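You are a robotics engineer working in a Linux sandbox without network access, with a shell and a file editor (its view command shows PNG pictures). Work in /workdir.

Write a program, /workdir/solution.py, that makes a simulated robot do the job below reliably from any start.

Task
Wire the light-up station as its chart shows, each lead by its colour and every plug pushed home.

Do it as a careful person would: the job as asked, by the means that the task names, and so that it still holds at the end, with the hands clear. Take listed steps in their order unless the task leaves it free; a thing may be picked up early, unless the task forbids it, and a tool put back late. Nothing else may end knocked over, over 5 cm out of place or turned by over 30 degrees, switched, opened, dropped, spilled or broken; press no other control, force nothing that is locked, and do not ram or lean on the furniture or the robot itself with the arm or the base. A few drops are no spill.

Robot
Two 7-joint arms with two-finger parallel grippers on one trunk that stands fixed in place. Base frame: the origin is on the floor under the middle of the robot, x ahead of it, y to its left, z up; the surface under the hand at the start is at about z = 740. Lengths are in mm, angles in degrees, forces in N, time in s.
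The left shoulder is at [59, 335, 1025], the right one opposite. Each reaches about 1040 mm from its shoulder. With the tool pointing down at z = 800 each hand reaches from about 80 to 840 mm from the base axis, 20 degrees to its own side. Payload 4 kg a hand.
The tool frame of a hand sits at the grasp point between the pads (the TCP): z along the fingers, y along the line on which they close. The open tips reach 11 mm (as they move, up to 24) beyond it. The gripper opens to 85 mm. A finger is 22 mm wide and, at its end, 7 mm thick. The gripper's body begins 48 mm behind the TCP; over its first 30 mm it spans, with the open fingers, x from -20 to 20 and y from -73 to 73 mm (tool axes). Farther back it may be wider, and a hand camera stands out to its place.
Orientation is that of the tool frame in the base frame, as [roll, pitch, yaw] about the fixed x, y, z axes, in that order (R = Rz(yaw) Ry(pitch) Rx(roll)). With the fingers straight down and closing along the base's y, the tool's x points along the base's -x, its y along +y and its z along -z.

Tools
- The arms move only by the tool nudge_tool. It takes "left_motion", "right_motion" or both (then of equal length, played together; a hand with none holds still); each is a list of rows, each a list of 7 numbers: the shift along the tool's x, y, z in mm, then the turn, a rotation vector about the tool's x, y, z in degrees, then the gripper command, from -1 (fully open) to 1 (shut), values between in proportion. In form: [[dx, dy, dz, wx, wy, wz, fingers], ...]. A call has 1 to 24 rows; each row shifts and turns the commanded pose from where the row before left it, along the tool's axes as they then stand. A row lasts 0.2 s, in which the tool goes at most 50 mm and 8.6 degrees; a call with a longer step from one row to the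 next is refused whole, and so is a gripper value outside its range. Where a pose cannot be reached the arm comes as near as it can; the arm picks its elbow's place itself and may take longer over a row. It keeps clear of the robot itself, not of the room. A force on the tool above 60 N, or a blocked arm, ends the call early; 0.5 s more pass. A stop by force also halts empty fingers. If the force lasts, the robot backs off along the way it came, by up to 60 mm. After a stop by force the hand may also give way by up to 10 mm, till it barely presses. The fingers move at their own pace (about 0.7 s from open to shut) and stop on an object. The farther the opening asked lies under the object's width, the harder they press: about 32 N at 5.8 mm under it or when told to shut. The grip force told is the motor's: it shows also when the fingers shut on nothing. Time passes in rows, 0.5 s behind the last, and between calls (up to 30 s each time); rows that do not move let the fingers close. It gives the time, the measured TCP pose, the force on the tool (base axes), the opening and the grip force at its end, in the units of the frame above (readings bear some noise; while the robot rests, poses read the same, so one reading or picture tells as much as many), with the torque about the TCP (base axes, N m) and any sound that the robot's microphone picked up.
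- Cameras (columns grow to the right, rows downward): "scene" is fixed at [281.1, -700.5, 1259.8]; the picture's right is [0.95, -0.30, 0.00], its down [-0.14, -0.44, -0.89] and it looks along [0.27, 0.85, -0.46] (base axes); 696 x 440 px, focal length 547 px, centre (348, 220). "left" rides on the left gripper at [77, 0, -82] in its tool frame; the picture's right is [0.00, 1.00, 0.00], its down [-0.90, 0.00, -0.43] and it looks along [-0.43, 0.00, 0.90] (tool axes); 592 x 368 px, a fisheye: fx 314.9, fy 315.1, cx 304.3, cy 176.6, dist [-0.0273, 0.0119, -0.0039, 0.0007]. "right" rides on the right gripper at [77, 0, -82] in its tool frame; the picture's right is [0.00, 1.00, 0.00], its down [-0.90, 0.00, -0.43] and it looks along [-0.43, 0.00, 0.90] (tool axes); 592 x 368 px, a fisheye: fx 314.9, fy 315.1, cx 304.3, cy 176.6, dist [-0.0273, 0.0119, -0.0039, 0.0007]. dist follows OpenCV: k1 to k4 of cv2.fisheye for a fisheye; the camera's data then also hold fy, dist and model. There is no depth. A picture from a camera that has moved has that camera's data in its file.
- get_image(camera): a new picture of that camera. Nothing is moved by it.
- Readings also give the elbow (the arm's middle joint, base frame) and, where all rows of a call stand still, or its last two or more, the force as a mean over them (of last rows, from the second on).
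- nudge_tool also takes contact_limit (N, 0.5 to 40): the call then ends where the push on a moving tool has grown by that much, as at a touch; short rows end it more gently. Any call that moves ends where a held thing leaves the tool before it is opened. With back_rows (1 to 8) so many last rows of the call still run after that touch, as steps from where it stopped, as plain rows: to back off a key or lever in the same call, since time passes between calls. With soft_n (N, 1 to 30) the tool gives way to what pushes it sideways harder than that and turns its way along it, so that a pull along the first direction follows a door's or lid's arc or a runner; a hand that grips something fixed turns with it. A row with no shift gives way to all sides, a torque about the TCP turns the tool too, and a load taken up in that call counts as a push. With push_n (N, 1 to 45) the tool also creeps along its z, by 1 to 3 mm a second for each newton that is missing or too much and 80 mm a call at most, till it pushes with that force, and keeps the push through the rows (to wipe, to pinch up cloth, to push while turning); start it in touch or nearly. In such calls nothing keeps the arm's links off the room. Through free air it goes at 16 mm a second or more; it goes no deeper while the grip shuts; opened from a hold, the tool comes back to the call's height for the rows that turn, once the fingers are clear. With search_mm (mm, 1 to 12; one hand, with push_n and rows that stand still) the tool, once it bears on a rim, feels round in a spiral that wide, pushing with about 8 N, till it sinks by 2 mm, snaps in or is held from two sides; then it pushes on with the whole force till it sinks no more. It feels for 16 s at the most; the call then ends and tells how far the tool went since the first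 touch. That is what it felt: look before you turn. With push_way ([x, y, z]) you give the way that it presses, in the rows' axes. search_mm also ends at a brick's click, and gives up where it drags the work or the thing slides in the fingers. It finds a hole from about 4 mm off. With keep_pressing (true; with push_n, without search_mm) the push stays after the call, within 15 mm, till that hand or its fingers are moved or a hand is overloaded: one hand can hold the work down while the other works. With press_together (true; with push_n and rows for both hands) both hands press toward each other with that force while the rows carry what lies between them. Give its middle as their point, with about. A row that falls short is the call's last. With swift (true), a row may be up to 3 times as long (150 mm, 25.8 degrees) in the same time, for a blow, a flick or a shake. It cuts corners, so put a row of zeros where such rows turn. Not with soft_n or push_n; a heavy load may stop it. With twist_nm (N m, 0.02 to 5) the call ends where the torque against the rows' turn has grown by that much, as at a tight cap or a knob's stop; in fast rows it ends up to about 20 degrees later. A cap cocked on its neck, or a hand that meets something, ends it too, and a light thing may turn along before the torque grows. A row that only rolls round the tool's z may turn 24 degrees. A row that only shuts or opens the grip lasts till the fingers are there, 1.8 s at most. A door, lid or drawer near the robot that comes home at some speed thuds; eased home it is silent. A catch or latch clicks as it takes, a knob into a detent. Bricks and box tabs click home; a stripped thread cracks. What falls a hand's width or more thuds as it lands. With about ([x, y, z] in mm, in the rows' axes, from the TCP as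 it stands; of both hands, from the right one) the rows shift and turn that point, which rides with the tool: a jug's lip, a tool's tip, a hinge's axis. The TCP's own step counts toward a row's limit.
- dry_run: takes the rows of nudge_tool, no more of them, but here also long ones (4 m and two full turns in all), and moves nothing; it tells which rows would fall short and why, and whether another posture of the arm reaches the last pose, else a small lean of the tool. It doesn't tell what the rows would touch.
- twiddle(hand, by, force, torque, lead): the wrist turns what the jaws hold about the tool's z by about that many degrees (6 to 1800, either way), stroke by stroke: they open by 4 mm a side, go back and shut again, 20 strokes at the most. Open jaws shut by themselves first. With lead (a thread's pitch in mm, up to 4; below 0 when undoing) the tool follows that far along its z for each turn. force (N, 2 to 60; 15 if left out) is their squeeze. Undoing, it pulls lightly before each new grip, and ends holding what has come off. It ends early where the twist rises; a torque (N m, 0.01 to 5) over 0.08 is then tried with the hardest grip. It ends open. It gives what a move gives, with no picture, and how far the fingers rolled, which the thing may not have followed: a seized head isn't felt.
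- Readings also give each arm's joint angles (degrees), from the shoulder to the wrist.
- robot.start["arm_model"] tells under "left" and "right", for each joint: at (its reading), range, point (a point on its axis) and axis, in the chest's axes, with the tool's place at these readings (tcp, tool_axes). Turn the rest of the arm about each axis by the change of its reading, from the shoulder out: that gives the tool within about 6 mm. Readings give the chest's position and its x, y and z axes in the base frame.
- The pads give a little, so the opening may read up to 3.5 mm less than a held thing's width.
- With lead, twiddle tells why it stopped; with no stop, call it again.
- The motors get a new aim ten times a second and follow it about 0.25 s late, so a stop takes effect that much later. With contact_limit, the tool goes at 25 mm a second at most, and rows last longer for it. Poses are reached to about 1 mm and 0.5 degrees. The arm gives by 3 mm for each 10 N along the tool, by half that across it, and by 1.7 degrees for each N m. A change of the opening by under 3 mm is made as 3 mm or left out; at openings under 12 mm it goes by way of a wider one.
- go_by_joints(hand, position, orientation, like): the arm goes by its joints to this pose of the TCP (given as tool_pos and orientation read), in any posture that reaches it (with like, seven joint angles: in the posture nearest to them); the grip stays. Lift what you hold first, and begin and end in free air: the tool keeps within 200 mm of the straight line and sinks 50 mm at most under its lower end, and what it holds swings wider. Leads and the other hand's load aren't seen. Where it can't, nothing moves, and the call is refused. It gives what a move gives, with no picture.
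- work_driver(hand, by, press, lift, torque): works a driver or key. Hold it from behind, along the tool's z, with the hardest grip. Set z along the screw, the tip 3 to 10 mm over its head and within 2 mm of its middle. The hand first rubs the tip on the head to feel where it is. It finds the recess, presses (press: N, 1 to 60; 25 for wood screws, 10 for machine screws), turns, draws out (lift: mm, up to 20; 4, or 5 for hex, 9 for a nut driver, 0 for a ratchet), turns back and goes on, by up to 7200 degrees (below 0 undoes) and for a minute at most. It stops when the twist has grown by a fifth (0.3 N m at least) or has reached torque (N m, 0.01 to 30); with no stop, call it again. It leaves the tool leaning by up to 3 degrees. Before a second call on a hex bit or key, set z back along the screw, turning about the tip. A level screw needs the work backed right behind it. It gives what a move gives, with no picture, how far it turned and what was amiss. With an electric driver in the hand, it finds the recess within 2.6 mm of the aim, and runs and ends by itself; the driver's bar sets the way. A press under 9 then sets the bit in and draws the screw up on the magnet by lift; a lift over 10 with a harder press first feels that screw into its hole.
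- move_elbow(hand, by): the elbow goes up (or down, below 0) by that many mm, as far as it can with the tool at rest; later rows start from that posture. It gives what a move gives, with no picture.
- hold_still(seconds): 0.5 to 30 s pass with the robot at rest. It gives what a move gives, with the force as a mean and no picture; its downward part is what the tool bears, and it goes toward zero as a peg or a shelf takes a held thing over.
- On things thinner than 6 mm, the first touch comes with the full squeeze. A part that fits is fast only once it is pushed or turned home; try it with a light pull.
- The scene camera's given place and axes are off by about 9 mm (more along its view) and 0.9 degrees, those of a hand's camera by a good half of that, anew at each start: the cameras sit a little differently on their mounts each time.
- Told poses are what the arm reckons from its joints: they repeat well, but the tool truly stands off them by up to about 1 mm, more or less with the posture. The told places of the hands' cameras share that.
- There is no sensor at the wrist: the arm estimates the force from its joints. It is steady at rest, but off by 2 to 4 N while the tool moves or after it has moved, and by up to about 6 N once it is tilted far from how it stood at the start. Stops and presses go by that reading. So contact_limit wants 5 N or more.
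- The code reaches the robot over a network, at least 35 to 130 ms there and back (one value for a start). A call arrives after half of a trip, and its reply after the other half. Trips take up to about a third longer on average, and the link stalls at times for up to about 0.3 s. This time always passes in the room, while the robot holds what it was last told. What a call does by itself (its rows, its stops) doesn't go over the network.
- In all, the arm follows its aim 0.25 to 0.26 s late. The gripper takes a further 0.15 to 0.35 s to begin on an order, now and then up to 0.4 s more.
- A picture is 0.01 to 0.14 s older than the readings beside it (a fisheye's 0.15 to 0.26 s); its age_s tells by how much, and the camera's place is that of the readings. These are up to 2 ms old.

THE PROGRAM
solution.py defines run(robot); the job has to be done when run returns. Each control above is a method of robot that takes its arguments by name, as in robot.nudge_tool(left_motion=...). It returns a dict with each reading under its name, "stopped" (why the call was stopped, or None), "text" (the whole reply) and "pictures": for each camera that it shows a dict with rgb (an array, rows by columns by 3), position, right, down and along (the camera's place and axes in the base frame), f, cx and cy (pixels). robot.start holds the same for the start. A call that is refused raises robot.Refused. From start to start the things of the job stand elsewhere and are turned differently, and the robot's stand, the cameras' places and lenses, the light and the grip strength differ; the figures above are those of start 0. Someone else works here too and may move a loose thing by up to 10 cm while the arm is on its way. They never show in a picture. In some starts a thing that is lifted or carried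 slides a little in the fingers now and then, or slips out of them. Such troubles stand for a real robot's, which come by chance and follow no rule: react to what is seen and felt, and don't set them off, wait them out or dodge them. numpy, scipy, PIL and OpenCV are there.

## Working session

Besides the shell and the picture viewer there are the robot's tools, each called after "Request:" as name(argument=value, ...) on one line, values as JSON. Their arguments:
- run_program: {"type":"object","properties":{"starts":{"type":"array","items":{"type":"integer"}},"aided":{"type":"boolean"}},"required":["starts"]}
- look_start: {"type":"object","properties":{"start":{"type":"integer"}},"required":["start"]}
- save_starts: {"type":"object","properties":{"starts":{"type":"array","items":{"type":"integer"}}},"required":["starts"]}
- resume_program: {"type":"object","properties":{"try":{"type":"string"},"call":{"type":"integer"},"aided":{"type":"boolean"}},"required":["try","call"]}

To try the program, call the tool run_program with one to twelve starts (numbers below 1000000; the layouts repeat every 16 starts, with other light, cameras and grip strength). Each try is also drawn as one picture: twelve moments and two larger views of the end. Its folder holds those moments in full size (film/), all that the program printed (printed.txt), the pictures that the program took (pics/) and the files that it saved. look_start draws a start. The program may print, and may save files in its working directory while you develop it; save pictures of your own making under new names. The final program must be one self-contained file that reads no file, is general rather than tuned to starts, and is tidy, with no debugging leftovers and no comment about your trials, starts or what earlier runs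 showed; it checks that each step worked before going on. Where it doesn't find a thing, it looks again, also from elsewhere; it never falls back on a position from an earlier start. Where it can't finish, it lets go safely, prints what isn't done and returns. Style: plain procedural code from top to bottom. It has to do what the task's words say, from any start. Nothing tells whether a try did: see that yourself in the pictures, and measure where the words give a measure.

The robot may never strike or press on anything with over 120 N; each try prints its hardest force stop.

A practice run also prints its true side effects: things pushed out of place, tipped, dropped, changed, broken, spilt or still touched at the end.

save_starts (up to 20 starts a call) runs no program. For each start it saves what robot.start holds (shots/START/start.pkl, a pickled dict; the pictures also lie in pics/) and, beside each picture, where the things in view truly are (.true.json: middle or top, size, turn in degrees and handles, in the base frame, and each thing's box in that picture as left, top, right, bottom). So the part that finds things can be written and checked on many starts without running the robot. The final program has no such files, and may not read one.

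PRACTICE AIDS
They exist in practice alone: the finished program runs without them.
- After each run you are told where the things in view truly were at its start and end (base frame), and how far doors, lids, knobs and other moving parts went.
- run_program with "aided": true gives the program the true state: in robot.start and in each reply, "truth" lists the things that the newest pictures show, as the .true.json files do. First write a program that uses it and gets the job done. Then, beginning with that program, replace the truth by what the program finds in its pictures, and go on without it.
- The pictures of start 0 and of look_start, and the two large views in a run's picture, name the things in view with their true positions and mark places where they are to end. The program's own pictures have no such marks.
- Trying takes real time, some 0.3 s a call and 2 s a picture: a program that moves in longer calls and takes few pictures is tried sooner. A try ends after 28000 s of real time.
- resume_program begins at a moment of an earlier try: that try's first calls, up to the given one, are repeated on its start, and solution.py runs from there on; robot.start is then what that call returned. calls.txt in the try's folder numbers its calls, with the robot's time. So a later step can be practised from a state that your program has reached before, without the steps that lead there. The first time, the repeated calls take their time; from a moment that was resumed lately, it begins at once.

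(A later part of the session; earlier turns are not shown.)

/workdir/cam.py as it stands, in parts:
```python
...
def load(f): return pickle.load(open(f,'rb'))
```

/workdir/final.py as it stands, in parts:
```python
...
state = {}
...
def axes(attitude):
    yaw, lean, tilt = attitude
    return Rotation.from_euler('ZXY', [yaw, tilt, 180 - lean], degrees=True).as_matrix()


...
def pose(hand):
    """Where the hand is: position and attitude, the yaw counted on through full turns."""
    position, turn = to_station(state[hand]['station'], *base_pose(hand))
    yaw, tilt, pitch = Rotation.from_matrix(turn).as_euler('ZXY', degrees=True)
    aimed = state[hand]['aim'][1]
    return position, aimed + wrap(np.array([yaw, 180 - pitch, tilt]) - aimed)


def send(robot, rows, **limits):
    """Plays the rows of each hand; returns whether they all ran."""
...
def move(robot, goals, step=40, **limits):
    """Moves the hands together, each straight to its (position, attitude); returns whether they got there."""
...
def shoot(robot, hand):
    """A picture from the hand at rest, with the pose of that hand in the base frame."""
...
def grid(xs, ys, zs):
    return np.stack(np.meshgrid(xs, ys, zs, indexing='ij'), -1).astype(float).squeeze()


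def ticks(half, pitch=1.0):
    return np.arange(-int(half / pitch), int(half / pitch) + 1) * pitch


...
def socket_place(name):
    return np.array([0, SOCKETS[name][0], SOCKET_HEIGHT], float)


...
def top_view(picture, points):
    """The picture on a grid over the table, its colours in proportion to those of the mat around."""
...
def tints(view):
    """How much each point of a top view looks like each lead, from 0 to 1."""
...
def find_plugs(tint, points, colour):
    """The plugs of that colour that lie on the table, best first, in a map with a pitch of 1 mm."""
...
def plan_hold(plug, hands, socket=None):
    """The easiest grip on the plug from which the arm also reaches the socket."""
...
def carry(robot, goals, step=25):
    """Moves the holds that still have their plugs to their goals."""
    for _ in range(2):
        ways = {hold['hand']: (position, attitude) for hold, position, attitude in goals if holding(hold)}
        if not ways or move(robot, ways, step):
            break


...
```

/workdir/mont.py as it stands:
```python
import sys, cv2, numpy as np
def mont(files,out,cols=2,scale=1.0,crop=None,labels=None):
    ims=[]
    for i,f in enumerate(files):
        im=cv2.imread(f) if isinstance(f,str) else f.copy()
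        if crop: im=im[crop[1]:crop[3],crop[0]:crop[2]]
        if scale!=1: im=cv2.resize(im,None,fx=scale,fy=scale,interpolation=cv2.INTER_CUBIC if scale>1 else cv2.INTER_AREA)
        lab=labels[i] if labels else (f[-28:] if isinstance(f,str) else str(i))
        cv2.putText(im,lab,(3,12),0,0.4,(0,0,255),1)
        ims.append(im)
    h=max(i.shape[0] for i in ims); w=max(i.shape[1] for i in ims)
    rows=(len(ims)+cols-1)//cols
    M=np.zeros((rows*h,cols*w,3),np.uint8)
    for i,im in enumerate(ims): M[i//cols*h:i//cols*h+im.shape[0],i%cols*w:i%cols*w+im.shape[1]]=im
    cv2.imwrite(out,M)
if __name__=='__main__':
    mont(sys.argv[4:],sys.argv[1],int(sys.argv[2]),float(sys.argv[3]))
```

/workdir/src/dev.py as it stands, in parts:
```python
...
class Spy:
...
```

View /workdir/v/a.png

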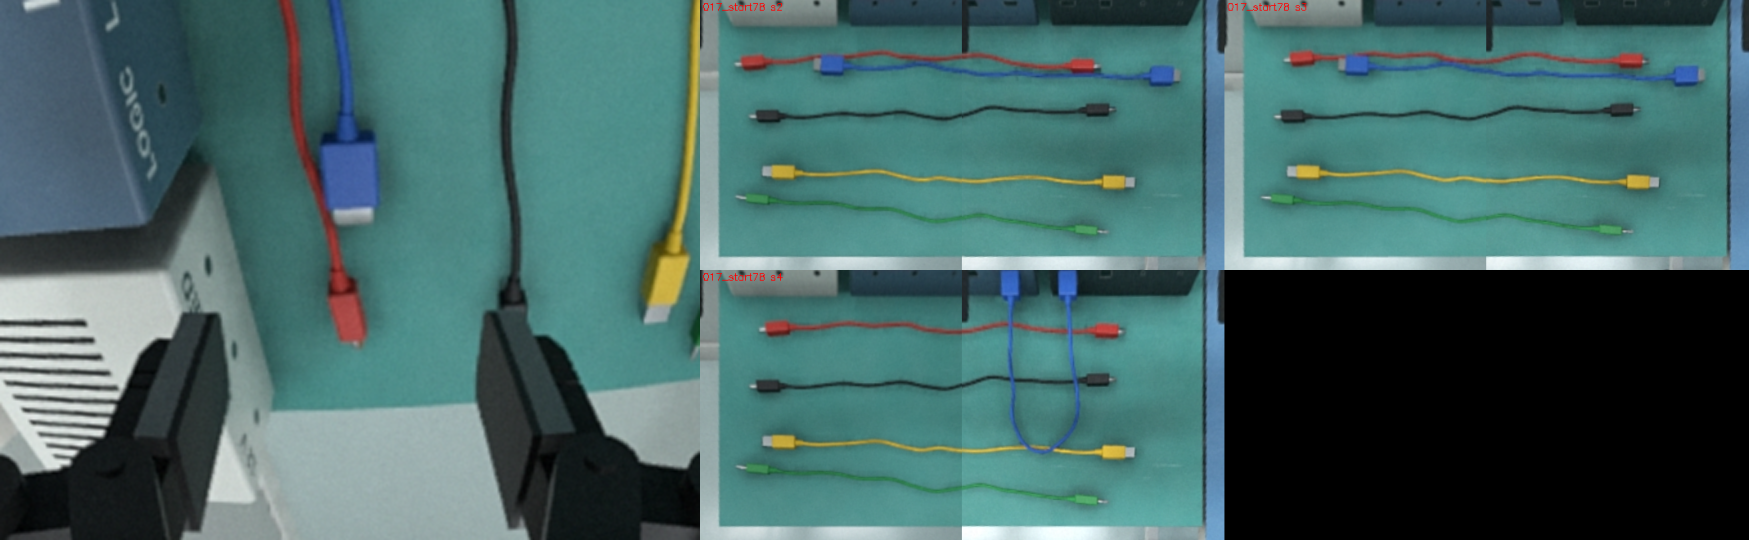

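```bash
cd /workdir && grep -n '' runs/017_start78/calls.txt | sed -n '1,3p;112,150p' | cut -c1-150; cat off.py; grep -n 'pic 2[789]' runs/017_start78/log.txt
```

```text
1:1 2.0 s nudge_tool
2:2 5.5 s nudge_tool
3:3 6.6 s hold_still
112:112 148.3 s nudge_tool
113:113 152.3 s nudge_tool
114:114 153.5 s nudge_tool
115:115 156.0 s nudge_tool
116:116 157.1 s hold_still
117:117 157.2 s get_image
118:118 159.5 s nudge_tool
119:119 162.7 s nudge_tool
120:120 163.9 s nudge_tool
121:121 164.9 s nudge_tool
122:122 167.8 s nudge_tool
123:123 169.1 s nudge_tool
124:124 170.3 s nudge_tool
125:125 171.2 s nudge_tool
126:126 173.9 s nudge_tool
127:127 176.2 s nudge_tool
128:128 177.0 s nudge_tool
129:129 178.6 s nudge_tool
130:130 179.8 s nudge_tool
131:131 182.1 s nudge_tool
132:132 184.7 s nudge_tool
133:133 185.9 s nudge_tool
134:134 186.8 s nudge_tool
135:135 189.4 s nudge_tool
136:136 190.2 s nudge_tool
137:137 191.2 s nudge_tool
138:138 192.0 s nudge_tool
139:139 194.3 s nudge_tool
140:140 195.1 s nudge_tool
141:141 196.1 s nudge_tool
142:142 196.9 s nudge_tool
143:143 199.3 s nudge_tool
144:144 200.2 s nudge_tool
145:145 201.1 s nudge_tool
146:146 201.9 s nudge_tool
147:147 204.0 s nudge_tool
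148:148 204.8 s nudge_tool
149:149 205.6 s nudge_tool
150:150 206.4 s nudge_tool
import pickle,glob,sys,time,types
import numpy as np,cv2
from mont import mont
def lib(*parts):
    m=types.ModuleType('m'); exec('\n'.join(open(f'/workdir/src/{p}.py').read() for p in parts),m.__dict__); return m
def ld(m,f):
    d=pickle.load(open(f,'rb')); m.state.update(d['state']); p=d['pic']; p['rgb']=p['rgb'].astype(np.float32); p['truth']=d['truth']; return p
BGR={'red':(0,0,255),'black':(255,255,255),'blue':(255,80,0),'yellow':(0,255,255),'green':(0,255,0)}
def topview(m,pics,pts):
    a,b=(np.nan_to_num(m.sample(p,pts)) for p in pics); s=(pts[...,1]>0)[...,None]
    return np.where(s,a,b)[::-1,::-1,::-1].astype(np.uint8).copy()
def maskview(t): return np.clip(sum(t[c][...,None]*np.array(BGR[c]) for c in t),0,255)[::-1,::-1].astype(np.uint8).copy()
def mark(im,pts,plugs,m):
    for p in plugs:
        f=lambda q:(int(pts[0,-1,1]-q[1]),int(pts[-1,0,0]-q[0]))
        cv2.arrowedLine(im,f(p['place']),f(p['place']+24*m.heading(p['yaw'])),(255,0,255),1); cv2.putText(im,f"{p['score']:.2f}",f(p['place']+[9,10,0]),0,.35,(255,255,255),1)
118:  pic 27 take left
125:  pic 28 take right
206:  pic 29 survey left
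```

```bash
cd /workdir && cp solution.py sol_017.py && cp -r src src_017 && cat > src/x_roll.py <<'E'

import glob
def run(robot):
    robot = Spy(robot)
    D = '/workdir/runs/017_start78/'
    d = pickle.load(open(glob.glob(D + 'p027*')[0], 'rb')); state.update(d['state']); state['reply'] = robot._r.start
    pic = d['pic']; pic['rgb'] = pic['rgb'].astype(np.float32)
    points = grid(-50 + ticks(55), 158 + ticks(55), 6)
    plug = find_plugs(tints(top_view(pic, points))['blue'], points, 'blue')[0]
    hold = plan_hold(plug, ['left'], 'jig VIDEO')
    hand = 'left'
    state[hand]['gap'] = 0; state[hand]['aim'] = (None, np.array([60., 10, 0])); state[hand]['aim'] = pose(hand)
    front = axes(hold['square']).T @ (socket_place('jig VIDEO') - hold['seat'])
    print(plug, hold['seat'], front)
    carry(robot, [(hold, hold['seat'] + [-75, 0, 35], hold['square'])])
    carry(robot, [(hold, hold['seat'] + [-24, 0, 0], hold['square'])])
    shoot(robot, hand)
    for tw in ([0, 0, 0], [0, 0, -3], [0, 0, 3], [0, 0, -6], [0, 0, 6], [0, 3, 0], [0, -3, 0], [0, 0, 0]):
        att = hold['square'] + tw
        seat = socket_place('jig VIDEO') - axes(att) @ front
        move(robot, {hand: (seat + [-15, 0, 0], att)})
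        state['heard'] = ''
        move(robot, {hand: (seat + [2, 0, 0], att)}, step=2.5, contact_limit=12)
        p = pose(hand)[0]
        print(tw, p - seat, state['reply']['left_wrist_force'], state['heard'])
        move(robot, {hand: (seat + [-25, 0, 0], att)}, step=5)
        print('    back', state['heard'], state['reply']['left_opening'])
E
cat final.py src/dev.py src/x_roll.py > solution.py
```

```text
(no output)
```

Request:
resume_program(try="017_start78", call=131)

```text
start 78: the program ran to its end; ended at 226 s after 28 calls; force stops 0; side effects: lw blue lead a is still touched; picture: runs/018_start78/film.png
truly, at the start (base frame, mm): red lead middle [626.0, 6.0, 742.0]; red plug middle [612.0, 206.0, 746.0], turned 6.0 degrees; red plug middle [636.0, -195.0, 746.0], turned -177.0 degrees; blue lead middle [604.0, -92.0, 742.0]; blue plug middle [609.0, 109.0, 745.0], turned -2.0 degrees; blue plug middle [596.0, -293.0, 745.0], turned 178.0 degrees; black lead middle [556.0, 9.0, 742.0]; black plug middle [545.0, 210.0, 746.0], turned 3.0 degrees; black plug middle [564.0, -192.0, 746.0], turned -177.0 degrees; yellow lead middle [473.0, -33.0, 742.0]; yellow plug middle [478.0, 170.0, 746.0], turned -2.0 degrees; yellow plug middle [466.0, -236.0, 746.0], turned 178.0 degrees; green lead middle [428.0, -1.0, 742.0]; green plug middle [446.0, 202.0, 745.0], turned -5.0 degrees; green plug middle [408.0, -203.0, 745.0], turned 175.0 degrees; brass guide plate middle [500.0, -495.0, 744.0], turned -86.0 degrees
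truly, at the end (base frame, mm): red lead middle [621.0, -25.0, 742.0]; red plug middle [617.0, 176.0, 746.0], turned 5.0 degrees; red plug middle [614.0, -226.0, 746.0], turned 178.0 degrees; blue lead middle [527.0, -153.0, 761.0]; blue plug middle [620.0, -115.0, 777.0], turned -89.0 degrees; blue plug middle [646.0, -180.0, 776.0], turned -90.0 degrees; black lead middle [552.0, -14.0, 742.0]; black plug middle [554.0, -215.0, 746.0], turned -179.0 degrees; yellow lead middle [473.0, -33.0, 742.0]; yellow plug middle [478.0, 170.0, 746.0], turned -2.0 degrees; yellow plug middle [466.0, -236.0, 746.0], turned 178.0 degrees; green lead middle [428.0, -1.0, 742.0]; green plug middle [408.0, -203.0, 745.0], turned 175.0 degrees; brass guide plate middle [500.0, -495.0, 744.0], turned -86.0 degrees; wiring chart middle [883.0, 22.0, 873.0], turned -88.0 degrees; black die plate middle [600.0, -490.0, 745.0], turned -93.0 degrees
{'colour': 'blue', 'place': array([-50. , 159. ,   5.5]), 'yaw': 88.0, 'score': 0.9543876647949219} [-21.2 -66.   60.5] [-16.6   0.   27.8]
[0, 0, 0] [-7.7  0.4 -0.4] [-1.0, -3.1, -0.6] 
    back  20.1
[0, 0, -3] [-5.2 -0.8 -0.2] [-11.8, 0.2, 2.3] 
    back  20.1
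[0, 0, 3] [-5.6 -0.7 -0.1] [-0.5, -1.7, -1.7] 
    back  20.1
[0, 0, -6] [-5.3 -0.1 -0.1] [-2.0, -2.5, -0.4] 
    back  20.1
[0, 0, 6] [-5.9 -0.2 -0.2] [-1.6, -1.6, -0.7] 
    back  20.1
[0, 3, 0] [-5.5 -0.3 -0. ] [-2.1, -1.5, -0.4] 
    back  20.1
[0, -3, 0] [-5.3  0.2  0.6] [-2.0, -3.7, -0.5] 
    back  20.1
[0, 0, 0] [-5.2 -0.4  0.2] [-0.8, -1.1, -0.6] 
    back  20.1
```

```bash
cd /workdir && python3 - <<'E'
s=open('src/x_roll.py').read()
head=s[:s.index("    shoot(robot, hand)")]
open('src/x_head.txt','w').write(head)
open('src/x_push.py','w').write(head+'''
    att = hold['square']; seat = hold['seat']
    def rep(tag):
        r = state['reply']; p, a = pose(hand)
        print(tag, p - seat, a, r['left_wrist_force'], r['left_wrist_torque'], r['left_opening'], state['heard'], (r['stopped'] or '')[:60]); state['heard'] = ''
    move(robot, {hand: (seat + [-15, 0, 0], att)})
    print(state['reply']['left_joint angles'])
    for d in (-6, -3, 0, 3, 6, 9, 12, 16, 20, 25, 30, 36, 42):
        ok = move(robot, {hand: (seat + [d, 0, 0], att)}, step=2.5, contact_limit=40)
        rep(d)
        if not ok: break
    print(state['reply']['left_joint angles'])
    move(robot, {hand: (pose(hand)[0] - [1, 0, 0], att)}); rep('ease')
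    move(robot, {hand: (seat + [-30, 0, 0], att)}, step=4, contact_limit=40); rep('pull')
    move(robot, {hand: (seat + [-15, 0, 0], att)}); rep('pre')
    move(robot, {hand: (seat + [2, 0, 0], att)}, step=2.5, contact_limit=10); rep('touch')
    way = (axes(att).T @ [1, 0, 0]).tolist()
    send(robot, {hand: [[0, 0, 0, 0, 0, 0, 1]] * 10}, push_n=45, push_way=way); print(state['reply']['text'][:600]); rep('push_n')
    state['reply'] = robot.hold_still(seconds=1); rep('after')
''')
E
cat final.py src/dev.py src/x_push.py > solution.py
```

```text
(no output)
```

Request:
resume_program(try="017_start78", call=131)

```text
start 78: the program ran to its end; ended at 212 s after 22 calls; force stops 0; side effects: lw blue lead a is still touched; picture: runs/019_start78/film.png
truly, at the start (base frame, mm): red lead middle [626.0, 6.0, 742.0]; red plug middle [612.0, 206.0, 746.0], turned 6.0 degrees; red plug middle [636.0, -195.0, 746.0], turned -177.0 degrees; blue lead middle [604.0, -92.0, 742.0]; blue plug middle [609.0, 109.0, 745.0], turned -2.0 degrees; blue plug middle [596.0, -293.0, 745.0], turned 178.0 degrees; black lead middle [556.0, 9.0, 742.0]; black plug middle [545.0, 210.0, 746.0], turned 3.0 degrees; black plug middle [564.0, -192.0, 746.0], turned -177.0 degrees; yellow lead middle [473.0, -33.0, 742.0]; yellow plug middle [478.0, 170.0, 746.0], turned -2.0 degrees; yellow plug middle [466.0, -236.0, 746.0], turned 178.0 degrees; green lead middle [428.0, -1.0, 742.0]; green plug middle [446.0, 202.0, 745.0], turned -5.0 degrees; green plug middle [408.0, -203.0, 745.0], turned 175.0 degrees; brass guide plate middle [500.0, -495.0, 744.0], turned -86.0 degrees
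truly, at the end (base frame, mm): red lead middle [621.0, -25.0, 742.0]; red plug middle [617.0, 176.0, 746.0], turned 5.0 degrees; red plug middle [614.0, -226.0, 746.0], turned 178.0 degrees; blue lead middle [535.0, -150.0, 760.0]; blue plug middle [637.0, -114.0, 774.0], turned -90.0 degrees; blue plug middle [646.0, -180.0, 776.0], turned -90.0 degrees; black lead middle [552.0, -14.0, 742.0]; black plug middle [547.0, 187.0, 746.0], turned 1.0 degrees; black plug middle [554.0, -215.0, 746.0], turned -179.0 degrees; yellow lead middle [473.0, -33.0, 742.0]; yellow plug middle [478.0, 170.0, 746.0], turned -2.0 degrees; yellow plug middle [466.0, -236.0, 746.0], turned 178.0 degrees; green lead middle [428.0, -1.0, 742.0]; green plug middle [446.0, 202.0, 745.0], turned -5.0 degrees; green plug middle [408.0, -203.0, 745.0], turned 175.0 degrees; wiring chart middle [883.0, 22.0, 873.0], turned -88.0 degrees
ce': array([-50. , 159. ,   5.5]), 'yaw': 88.0, 'score': 0.9543876647949219} [-21.2 -66.   60.5] [-16.6   0.   27.8]
[28.5, 70.7, -45.1, 43.1, 52.0, 72.6, 119.5]
-6 [-7.1 -0.1 -1. ] [0.  9.7 0.2] [-2.0, -0.6, -2.1] [0.32, 0.24, -0.14] 20.4  
-3 [-6.  -0.5 -0.9] [-0.1  9.5  0.2] [-5.6, 0.0, -0.2] [0.38, 0.34, -0.06] 20.4  
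0 [-5.2 -0.8 -0.9] [-0.   9.3  0.4] [-10.4, 2.9, 1.6] [0.4, 0.23, 0.04] 20.4  
3 [-4.9 -0.7 -0.8] [-0.1  9.1  0.4] [-13.6, 3.3, 1.9] [0.48, 0.23, 0.11] 20.4  
6 [-4.7 -0.7 -0.6] [-0.1  8.7  0.5] [-19.1, 5.7, 3.4] [0.48, 0.33, 0.16] 20.4  
9 [-4.6 -0.6 -0.5] [-0.1  8.4  0.5] [-24.6, 8.5, 4.9] [0.48, 0.42, 0.26] 20.4  
12 [-4.5 -0.7 -0.4] [-0.2  8.1  0.5] [-30.7, 10.8, 7.8] [0.52, 0.51, 0.31] 20.4  
16 [-4.2 -0.8 -0.4] [-0.3  7.6  0.9] [-33.2, 9.6, 8.6] [0.5, 0.54, 0.33] 20.4  
20 [-3.8 -1.  -0.2] [-0.4  7.1  1.1] [-35.2, 7.4, 7.3] [0.45, 0.62, 0.37] 20.4  
25 [-3.4 -1.  -0.2] [-0.5  6.6  1.4] [-36.7, 5.4, 9.1] [0.41, 0.61, 0.37] 20.1  
30 [-2.9 -0.6 -0.3] [-0.7  5.8  1.6] [-38.9, 2.6, 8.4] [0.44, 0.6, 0.3] 20.1  
36 [ 8.4 -0.3 -1.2] [-0.3  6.5  1.3] [-37.5, 4.4, 7.4] [0.42, 0.35, 0.41] 20.1 heard: snap 
42 [ 8.8 -0.3 -1. ] [-0.4  5.6  1.4] [-39.9, 2.1, 7.3] [0.1, 0.36, 0.43] 20.1  
[33.4, 78.4, -45.6, 19.4, 49.5, 85.1, 133.0]
ease [ 7.   0.1 -2.2] [-0.   9.9  0. ] [-3.3, -1.4, -1.7] [0.43, -0.05, -0.14] 20.1  
pull [-2.  -3.8  0. ] [-0.3 11.3 -1. ] [-10.9, -5.0, 1.8] [0.63, 0.05, 0.07] 20.1 heard: pop stopped in row 7 (left hand): the force on the tool changed 
pre [-8.9  5.  -2.6] [ 0.2 10.6  0.2] [-1.4, -2.6, -1.2] [0.6, -0.14, 0.07] 20.1  
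touch [-1.5  3.6 -3.8] [ 0.2 10.1  0.4] [0.5, -2.0, -0.9] [0.34, 0.18, 0.08] 20.1  stopped in row 7 (left hand): the force on the tool changed 
time_s: 210.7
left_tool_pos: [638.9, -115.0, 797.4]
left_orientation: [178.1, 5.7, 179.6]
left_wrist_force: [-37.2, 2.0, 8.3]
left_mean force: [-29.77, 3.77, 6.17]
left_wrist_torque: [0.49, 0.66, 0.23]
left_opening: 20.1
left_finger_force: 33.5
left_joint angles: [32.4, 77.1, -46.1, 24.2, 50.3, 83.6, 130.1]
left_elbow: [408.9, 117.0, 1122.9]
right_tool_pos: [416.6, -379.7, 980.0]
right_orientation: [179.9, 0.1, 134.9]
right_wrist_force: [0.5, -0.3, 0.3]
right_mean force: [0.59, -0.19, 0.26]
right_wrist_torque: [0.03, -0.16, -0.14]
right_opening: 28.7
right_finger_force: 0.0
right_joint angles:
push_n [ 0.6  1.2 -3.1] [-0.2  5.7  1.9] [-37.2, 2.0, 8.3] [0.49, 0.66, 0.23] 20.1  
after [ 0.6  1.2 -3.1] [-0.2  5.7  1.9] [-37.7, 2.0, 8.1] [0.51, 0.66, 0.24] 20.1
```

```bash
cd /workdir && python3 - <<'E'
head=open('src/x_head.txt').read()
open('src/x_push.py','w').write(head+'''
    att = hold['square']; seat = hold['seat']
    def rep(tag):
        r = state['reply']; p, a = pose(hand)
        print(tag, p - seat, a, force(hand) - rest, r['left_opening'], state['heard'], (r['stopped'] or '')[:20])
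    def force(hand): return np.array(state['reply'][hand + '_wrist_force'])
    move(robot, {hand: (seat + [-15, 0, 0], att)})
    move(robot, {hand: (seat + [-12, 0, 0], att)}, step=2.5, contact_limit=40)
    rest = force(hand); print(rest)
    state['heard'] = ''
    move(robot, {hand: (seat + [2, 0, 0], att)}, step=2.5, contact_limit=10); rep('touch')
    for i in range(12):
        position, attitude = state[hand]['aim']
        push = force(hand) - rest
        move(robot, {hand: (position + [3, 0.3 * push[1], 0.3 * push[2]], attitude + 0.7 * (att - pose(hand)[1]))}, step=2.5, contact_limit=40)
        rep(state[hand]['aim'][0] - seat)
        if 'snap' in state['heard']: break
    move(robot, {hand: (pose(hand)[0] - [1, 0, 0], att)}); rep('ease')
''')
E
cat final.py src/dev.py src/x_push.py > solution.py
```

```text
(no output)
```

Request:
resume_program(try="017_start78", call=131)

```text
start 78: the program ran to its end; ended at 203 s after 18 calls; force stops 0; side effects: lw blue lead a is still touched; picture: runs/020_start78/film.png
truly, at the start (base frame, mm): red lead middle [626.0, 6.0, 742.0]; red plug middle [612.0, 206.0, 746.0], turned 6.0 degrees; red plug middle [636.0, -195.0, 746.0], turned -177.0 degrees; blue lead middle [604.0, -92.0, 742.0]; blue plug middle [609.0, 109.0, 745.0], turned -2.0 degrees; blue plug middle [596.0, -293.0, 745.0], turned 178.0 degrees; black lead middle [556.0, 9.0, 742.0]; black plug middle [545.0, 210.0, 746.0], turned 3.0 degrees; black plug middle [564.0, -192.0, 746.0], turned -177.0 degrees; yellow lead middle [473.0, -33.0, 742.0]; yellow plug middle [478.0, 170.0, 746.0], turned -2.0 degrees; yellow plug middle [466.0, -236.0, 746.0], turned 178.0 degrees; green lead middle [428.0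, -1.0, 742.0]; green plug middle [446.0, 202.0, 745.0], turned -5.0 degrees; green plug middle [408.0, -203.0, 745.0], turned 175.0 degrees; brass guide plate middle [500.0, -495.0, 744.0], turned -86.0 degrees
truly, at the end (base frame, mm): red lead middle [621.0, -25.0, 742.0]; red plug middle [617.0, 176.0, 746.0], turned 5.0 degrees; red plug middle [614.0, -226.0, 746.0], turned 178.0 degrees; blue lead middle [539.0, -149.0, 761.0]; blue plug middle [646.0, -116.0, 777.0], turned -90.0 degrees; blue plug middle [646.0, -180.0, 776.0], turned -90.0 degrees; black lead middle [552.0, -14.0, 742.0]; black plug middle [547.0, 187.0, 746.0], turned 1.0 degrees; black plug middle [554.0, -215.0, 746.0], turned -179.0 degrees; yellow lead middle [473.0, -33.0, 742.0]; yellow plug middle [478.0, 170.0, 746.0], turned -2.0 degrees; yellow plug middle [466.0, -236.0, 746.0], turned 178.0 degrees; green lead middle [428.0, -1.0, 742.0]; green plug middle [446.0, 202.0, 745.0], turned -5.0 degrees; green plug middle [408.0, -203.0, 745.0], turned 175.0 degrees; wiring chart middle [883.0, 22.0, 873.0], turned -88.0 degrees
{'colour': 'blue', 'place': array([-50. , 159. ,   5.5]), 'yaw': 88.0, 'score': 0.9543876647949219} [-21.2 -66.   60.5] [-16.6   0.   27.8]
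[ 0.5 -1.6 -0.6]
touch [-7.6  0.3 -0.2] [-0.1  9.6  0.1] [-0.7 -1.8 -0.2] 20.1  stopped in row 4 (le
[-4.6 -0.2 -0.2] [-6.7 -0.2 -0.5] [ 0.3 10.1 -0.3] [-3.5 -1.  -0.4] 20.1  
[-1.6 -0.5 -0.4] [-5.9 -0.8 -0.3] [-0.1  9.9  0.3] [-7.3  1.   0.2] 20.1  
[ 1.4 -0.2 -0.3] [-5.5 -0.9 -0.2] [-0.1  9.6  0.5] [-12.7   3.7   2.6] 20.1  
[4.4 0.9 0.5] [-5.  -0.4 -0.4] [-0.   9.4 -0. ] [-16.    3.    2.1] 20.1  
[7.4 1.8 1.1] [-5.  -0.2 -0.5] [-0.2  9.5 -0.3] [-19.5   3.1   2.5] 20.1  
[10.4  2.7  1.9] [-5.  -0.3 -0.5] [-0.   9.6 -0.2] [-23.6   4.3   2.6] 20.1  
[13.4  4.   2.6] [-4.9 -0.3 -0.4] [-0.1  9.2 -0.1] [-27.2   3.9   2.2] 20.1  
[16.4  5.2  3.3] [-5.1 -0.4 -0.7] [-0.3  9.8  0.2] [-31.6   5.1   2.5] 20.1  
[19.4  6.7  4. ] [-4.9 -0.4 -0.6] [-0.4  9.6  0.2] [-34.    3.9   3. ] 20.1  
[22.4  7.9  4.9] [-4.8 -0.3 -0.5] [-0.   9.5 -0.2] [-36.    4.6   3.5] 20.1  
[25.4  9.3  6. ] [-4.5 -0.3 -0.2] [ 0.1  8.8 -0.5] [-35.9   4.7   3. ] 20.4  
[28.4 10.7  6.9] [ 1.5  0.2 -0.1] [-0.1 10.6  0. ] [-32.5  -0.2   0.2] 20.1 heard: snap 
ease [1.6 0.3 0. ] [-0.  10.5 -0.2] [ 2.6 -2.8 -1.9] 20.1 heard: snap
```

```bash
cd /workdir && python3 - <<'E'
head=open('src/x_head.txt').read()
open('src/x_push.py','w').write(head+'''
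    def force(hand): return np.array(state['reply'][hand + '_wrist_force'])
    for tw in ([0, 0, -3], [0, 0, 3], [0, 3, 0], [0, -3, 0], [2, 0, 0], [-2, 0, 0]):
        att = hold['square'] + tw
        seat = socket_place('jig VIDEO') - axes(att) @ front
        move(robot, {hand: (seat + [-15, 0, 0], att)})
        move(robot, {hand: (seat + [-12, 0, 0], att)}, step=2.5, contact_limit=40)
        rest = force(hand)
        state['heard'] = ''
        move(robot, {hand: (seat + [2, 0, 0], att)}, step=2.5, contact_limit=10)
        out = []
        for i in range(9):
            position, attitude = state[hand]['aim']
            push = force(hand) - rest
            move(robot, {hand: (position + [3, 0.3 * push[1], 0.3 * push[2]], attitude + 0.7 * (att - pose(hand)[1]))}, step=2.5, contact_limit=40)
            out.append(f"{pose(hand)[0][0] - seat[0]:.1f}/{-(force(hand) - rest)[0]:.0f}")
            if 'snap' in state['heard']: break
        print(tw, *out, state['heard'])
        move(robot, {hand: (pose(hand)[0] - [1, 0, 0], att)})
        if 'snap' in state['heard']:
            for k in range(12):
                move(robot, {hand: (state[hand]['aim'][0] - [3, 0, 0], att)}, step=2.5, contact_limit=40)
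                if 'pop' in state['heard']: break
            print('   pull', k, force(hand), pose(hand)[0] - seat)
        move(robot, {hand: (seat + [-20, 0, 0], att)}, step=4)
''')
E
cat final.py src/dev.py src/x_push.py > solution.py
```

```text
(no output)
```

Request:
resume_program(try="017_start78", call=131)

```text
start 78: the program ran to its end; ended at 288 s after 97 calls; force stops 0; side effects: lw blue lead a is still touched; picture: runs/021_start78/film.png
truly, at the start (base frame, mm): red lead middle [626.0, 6.0, 742.0]; red plug middle [612.0, 206.0, 746.0], turned 6.0 degrees; red plug middle [636.0, -195.0, 746.0], turned -177.0 degrees; blue lead middle [604.0, -92.0, 742.0]; blue plug middle [609.0, 109.0, 745.0], turned -2.0 degrees; blue plug middle [596.0, -293.0, 745.0], turned 178.0 degrees; black lead middle [556.0, 9.0, 742.0]; black plug middle [545.0, 210.0, 746.0], turned 3.0 degrees; black plug middle [564.0, -192.0, 746.0], turned -177.0 degrees; yellow lead middle [473.0, -33.0, 742.0]; yellow plug middle [478.0, 170.0, 746.0], turned -2.0 degrees; yellow plug middle [466.0, -236.0, 746.0], turned 178.0 degrees; green lead middle [428.0, -1.0, 742.0]; green plug middle [446.0, 202.0, 745.0], turned -5.0 degrees; green plug middle [408.0, -203.0, 745.0], turned 175.0 degrees; brass guide plate middle [500.0, -495.0, 744.0], turned -86.0 degrees
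truly, at the end (base frame, mm): red lead middle [621.0, -25.0, 742.0]; red plug middle [617.0, 176.0, 746.0], turned 5.0 degrees; red plug middle [614.0, -226.0, 746.0], turned 178.0 degrees; blue lead middle [528.0, -149.0, 761.0]; blue plug middle [624.0, -115.0, 777.0], turned -92.0 degrees; blue plug middle [646.0, -180.0, 776.0], turned -90.0 degrees; black lead middle [552.0, -14.0, 742.0]; black plug middle [554.0, -215.0, 746.0], turned -179.0 degrees; yellow lead middle [473.0, -33.0, 742.0]; yellow plug middle [478.0, 170.0, 746.0], turned -2.0 degrees; yellow plug middle [466.0, -236.0, 746.0], turned 178.0 degrees; green lead middle [428.0, -1.0, 742.0]; green plug middle [446.0, 202.0, 745.0], turned -5.0 degrees; green plug middle [408.0, -203.0, 745.0], turned 175.0 degrees; brass guide plate middle [500.0, -495.0, 744.0], turned -86.0 degrees; wiring chart middle [883.0, 22.0, 873.0], turned -88.0 degrees
{'colour': 'blue', 'place': array([-50. , 159. ,   5.5]), 'yaw': 88.0, 'score': 0.9543876647949219} [-21.2 -66.   60.5] [-16.6   0.   27.8]
[0, 0, -3] -5.7/5 -5.4/10 -4.9/16 -3.5/17 -3.5/21 1.0/17 heard: snap
   pull 3 [ 0.1 -0.2  0.8] [-7.7  0.8 -0.7]
[0, 0, 3] -5.6/8 -5.3/12 -5.3/15 -5.4/20 -5.4/23 -5.5/27 -5.4/32 -5.3/36 -5.2/37 
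[0, 3, 0] -6.2/4 -5.1/7 -4.7/13 -4.5/15 -4.5/20 -4.3/24 1.4/18 heard: snap
   pull 4 [ 0.5 -1.  -0.1] [-14.2   1.    0.4]
[0, -3, 0] -5.3/7 -5.0/10 -4.7/15 -4.8/17 -4.9/21 -4.7/26 -4.7/30 -4.6/33 -4.5/36 
[2, 0, 0] -5.2/6 -5.1/11 -4.0/15 -3.9/19 -3.5/22 -2.5/24 -2.0/28 -2.0/33 1.4/31 heard: snap
   pull 3 [ 0.3 -2.5 -0.5] [-10.3   1.4   0.3]
[-2, 0, 0] -4.6/7 -4.4/12 -3.7/13 -2.8/16 -2.6/21 -2.2/22 -2.0/27 1.3/24 heard: snap
   pull 3 [ 0.6 -3.2 -0.8] [-11.7   1.3   0.7]
```

```bash
cd /workdir && python3 - <<'E'
import glob,re,collections,numpy as np
TIP=dict(red=10,blue=10,black=10,yellow=14,green=15)
R=collections.defaultdict(list)
for f in sorted(glob.glob('/workdir/runs/01[567]*/log.txt')):
    cur=None
    for l in open(f):
        if l.startswith('> plug_in'): cur=dict(c=l.split()[3],pos=[],n=0,F=[],f=f,l=l)
        elif cur and ' carry ' in l: cur['pre']=float(re.search(r'\[\s*(\S+)',l).group(1))
        elif cur and l.startswith('> push_home'): cur['n']+=1
        elif cur and ' push_home ' in l and 'F[' in l:
            cur['pos'].append(float(re.search(r'\[\s*(\S+)',l).group(1))); cur['F'].append(float(re.search(r'F\[\s*(\S+)',l).group(1)))
        elif cur and l.startswith('< plug_in'):
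            seat=cur['pre']+TIP[cur['c']]+14
            if cur['n']==1: R[cur['c']].append((cur['pos'][0]-seat,cur['pos'][-2]-seat,cur['pos'][-1]-seat,len(cur['pos'])))
            else: print(f.split('/')[-2],cur['c'],np.round(np.array(cur['pos'])-seat,1))
            cur=None
for c,v in R.items():
    v=np.array(v); m=v[:,3]>2
    print(c,'first stop (no snap):',np.sort(v[m,0]).round(1),'\n   eased seat %.1f sd %.1f'%(v[:,2].mean(),v[:,2].std()),v[:,2].min().round(1),v[:,2].max().round(1))
E
```

```text
015_start12 red [-8.4 -8.7 -8.5 -8.5 -8.5 -8.7 -8.7 -8.7 -8.5 -8.5 -8.4 -8.6  0.2  0.1]
016_start57 blue [-5.7 -6.  -3.9  1.7  0.6]
017_start78 blue [-5.9 -6.3 -8.  -8.3 -6.2 -6.8 -7.8 -8.5 -5.2 -4.7 -4.2 -4.9 -7.6 -7.7
 -7.2 -7.5 -2.7 -2.  -1.2  2.1]
blue first stop (no snap): [-5.5 -5.1 -4.7 -4.3 -4.3 -4.2 -4.  -3.8 -3.7 -3.7 -3.5 -3.1 -2.9 -2.9
 -2.9 -2.7 -2.7 -2.6 -2.6 -2.4 -2.4 -1.9 -1.6 -1.  -1.  -0.8  0.1] 
   eased seat 0.7 sd 1.2 -1.7 6.0
red first stop (no snap): [-4.2 -3.3 -2.5 -2.4 -2.3 -1.9 -1.7 -1.5 -1.3 -0.7  0.2  0.2  1.   2.1
  2.4  2.5] 
   eased seat 1.8 sd 1.1 -0.2 4.4
black first stop (no snap): [-3.  -2.5 -2.4 -2.1 -2.  -1.6 -1.3 -1.1 -0.9 -0.8 -0.8 -0.4 -0.4 -0.3
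 -0.2 -0.2  0.   0.3  3.3] 
   eased seat 2.1 sd 1.2 -0.6 5.9
yellow first stop (no snap): [-5.  -4.9 -4.7 -4.6 -4.  -3.8 -3.6 -3.4 -3.4 -3.3 -3.2 -3.2 -3.1 -2.8
 -2.7 -2.4 -2.3 -2.1 -2.  -1.8 -1.7 -1.3 -0.9 -0.2  0.3] 
   eased seat 1.1 sd 0.8 -0.8 2.5
green first stop (no snap): [-3.3 -3.3 -3.3 -3.  -2.9 -2.7 -2.4 -2.4 -2.3 -2.3 -2.2 -2.2 -2.  -1.6
 -0.7  0. ] 
   eased seat 1.2 sd 0.7 -0.9 2.4
```

```bash
cd /workdir && awk '/> shift \(red/,/< shift/' runs/017_start78/log.txt | cut -c1-170; cat t2.py
```

```text
> shift (red [ -51. -146.] -88.0 0.87) [ -45. -175.    6.]
> take (red [ -51. -146.] -88.0 0.87)
  120 take r [ -56.3 -142.6  138.1] [-88.    0.1   2.3] F[-0.2 -1.   0.7] o50.0 
  pic 24 take right
  122 take r [ -51.7 -145.7   79. ] [-91.8   0.    1.6] F[ 0.  -1.  -0.3] o20.1 
  126 take r [ -51.6 -144.9   28.2] [-92.3   0.    1.6] F[-1.5  0.4 -0.7] o20.1 
  127 take r [ -51.5 -145.    28.5] [-92.3   0.    1.6] F[-0.9 -0.1  0. ] o12.1 
< take <r red None [-92.    0.    1.5]>
  128 carry r [ -51.7 -145.2   46.4] [-92.3  -0.1   1.5] F[-0.7  0.6  0.9] o12.1 
  129 carry r [ -46.1 -174.2   46.7] [-92.3  -0.1   1.6] F[-1.   0.2  0.7] o12.1 
  131 lay_down r [ -45.9 -174.1   29.2] [-92.3   0.    1.6] F[-0.4  0.5  1. ] o12.1 
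  132 let_go r [ -48.1 -173.7   28.2] [-92.2   0.    1.6] F[-1.7  0.2  0. ] o20.4 
  133 rise r [ -46.  -174.4  131.1] [-92.3   0.    1.7] F[-0.7 -0.7 -1. ] o20.7 
  135 park r [-240.1 -331.   239.7] [-44.8   0.1   0.2] F[-0.3  1.9  0.2] o20.7 
< shift None
from off import *
m=lib('a_head','b_see','c_do')
for d in sorted(x for a in sys.argv[1:] for x in glob.glob(a)):
    F=sorted(glob.glob(d+'/p*_survey_*.pkl')+glob.glob(d+'/p*_run_*.pkl'))
    for i in range(0,min(len(F)-1,10),2):
        pics=[ld(m,f) for f in F[i:i+2]]; m.state.setdefault('home',{}); m.state['bad spots']=[]
        v,pts=m.map_table(pics); t=m.tints(v); S={c:m.find_plugs(t[c],pts,c) for c in t}; plugs=[p for c in t for p in S[c][:len(m.open_sockets(c))]]; m.state['map']=t,pts
        cr=m.find_crossings(v,t,pts,plugs); o=m.choose_order({p['colour'] for p in plugs},plugs,cr); e=m.choose_shift(plugs,o)
        print(d[5:],i//2,' '.join(c[:3]+':'+','.join(f"{p['score']*100:.0f}" for p in S[c]) for c in t),cr,''.join(c[:3]+' ' for c in o),e and (e[0]['colour'],e[0]['place'][:2],e[1][:2]))
```

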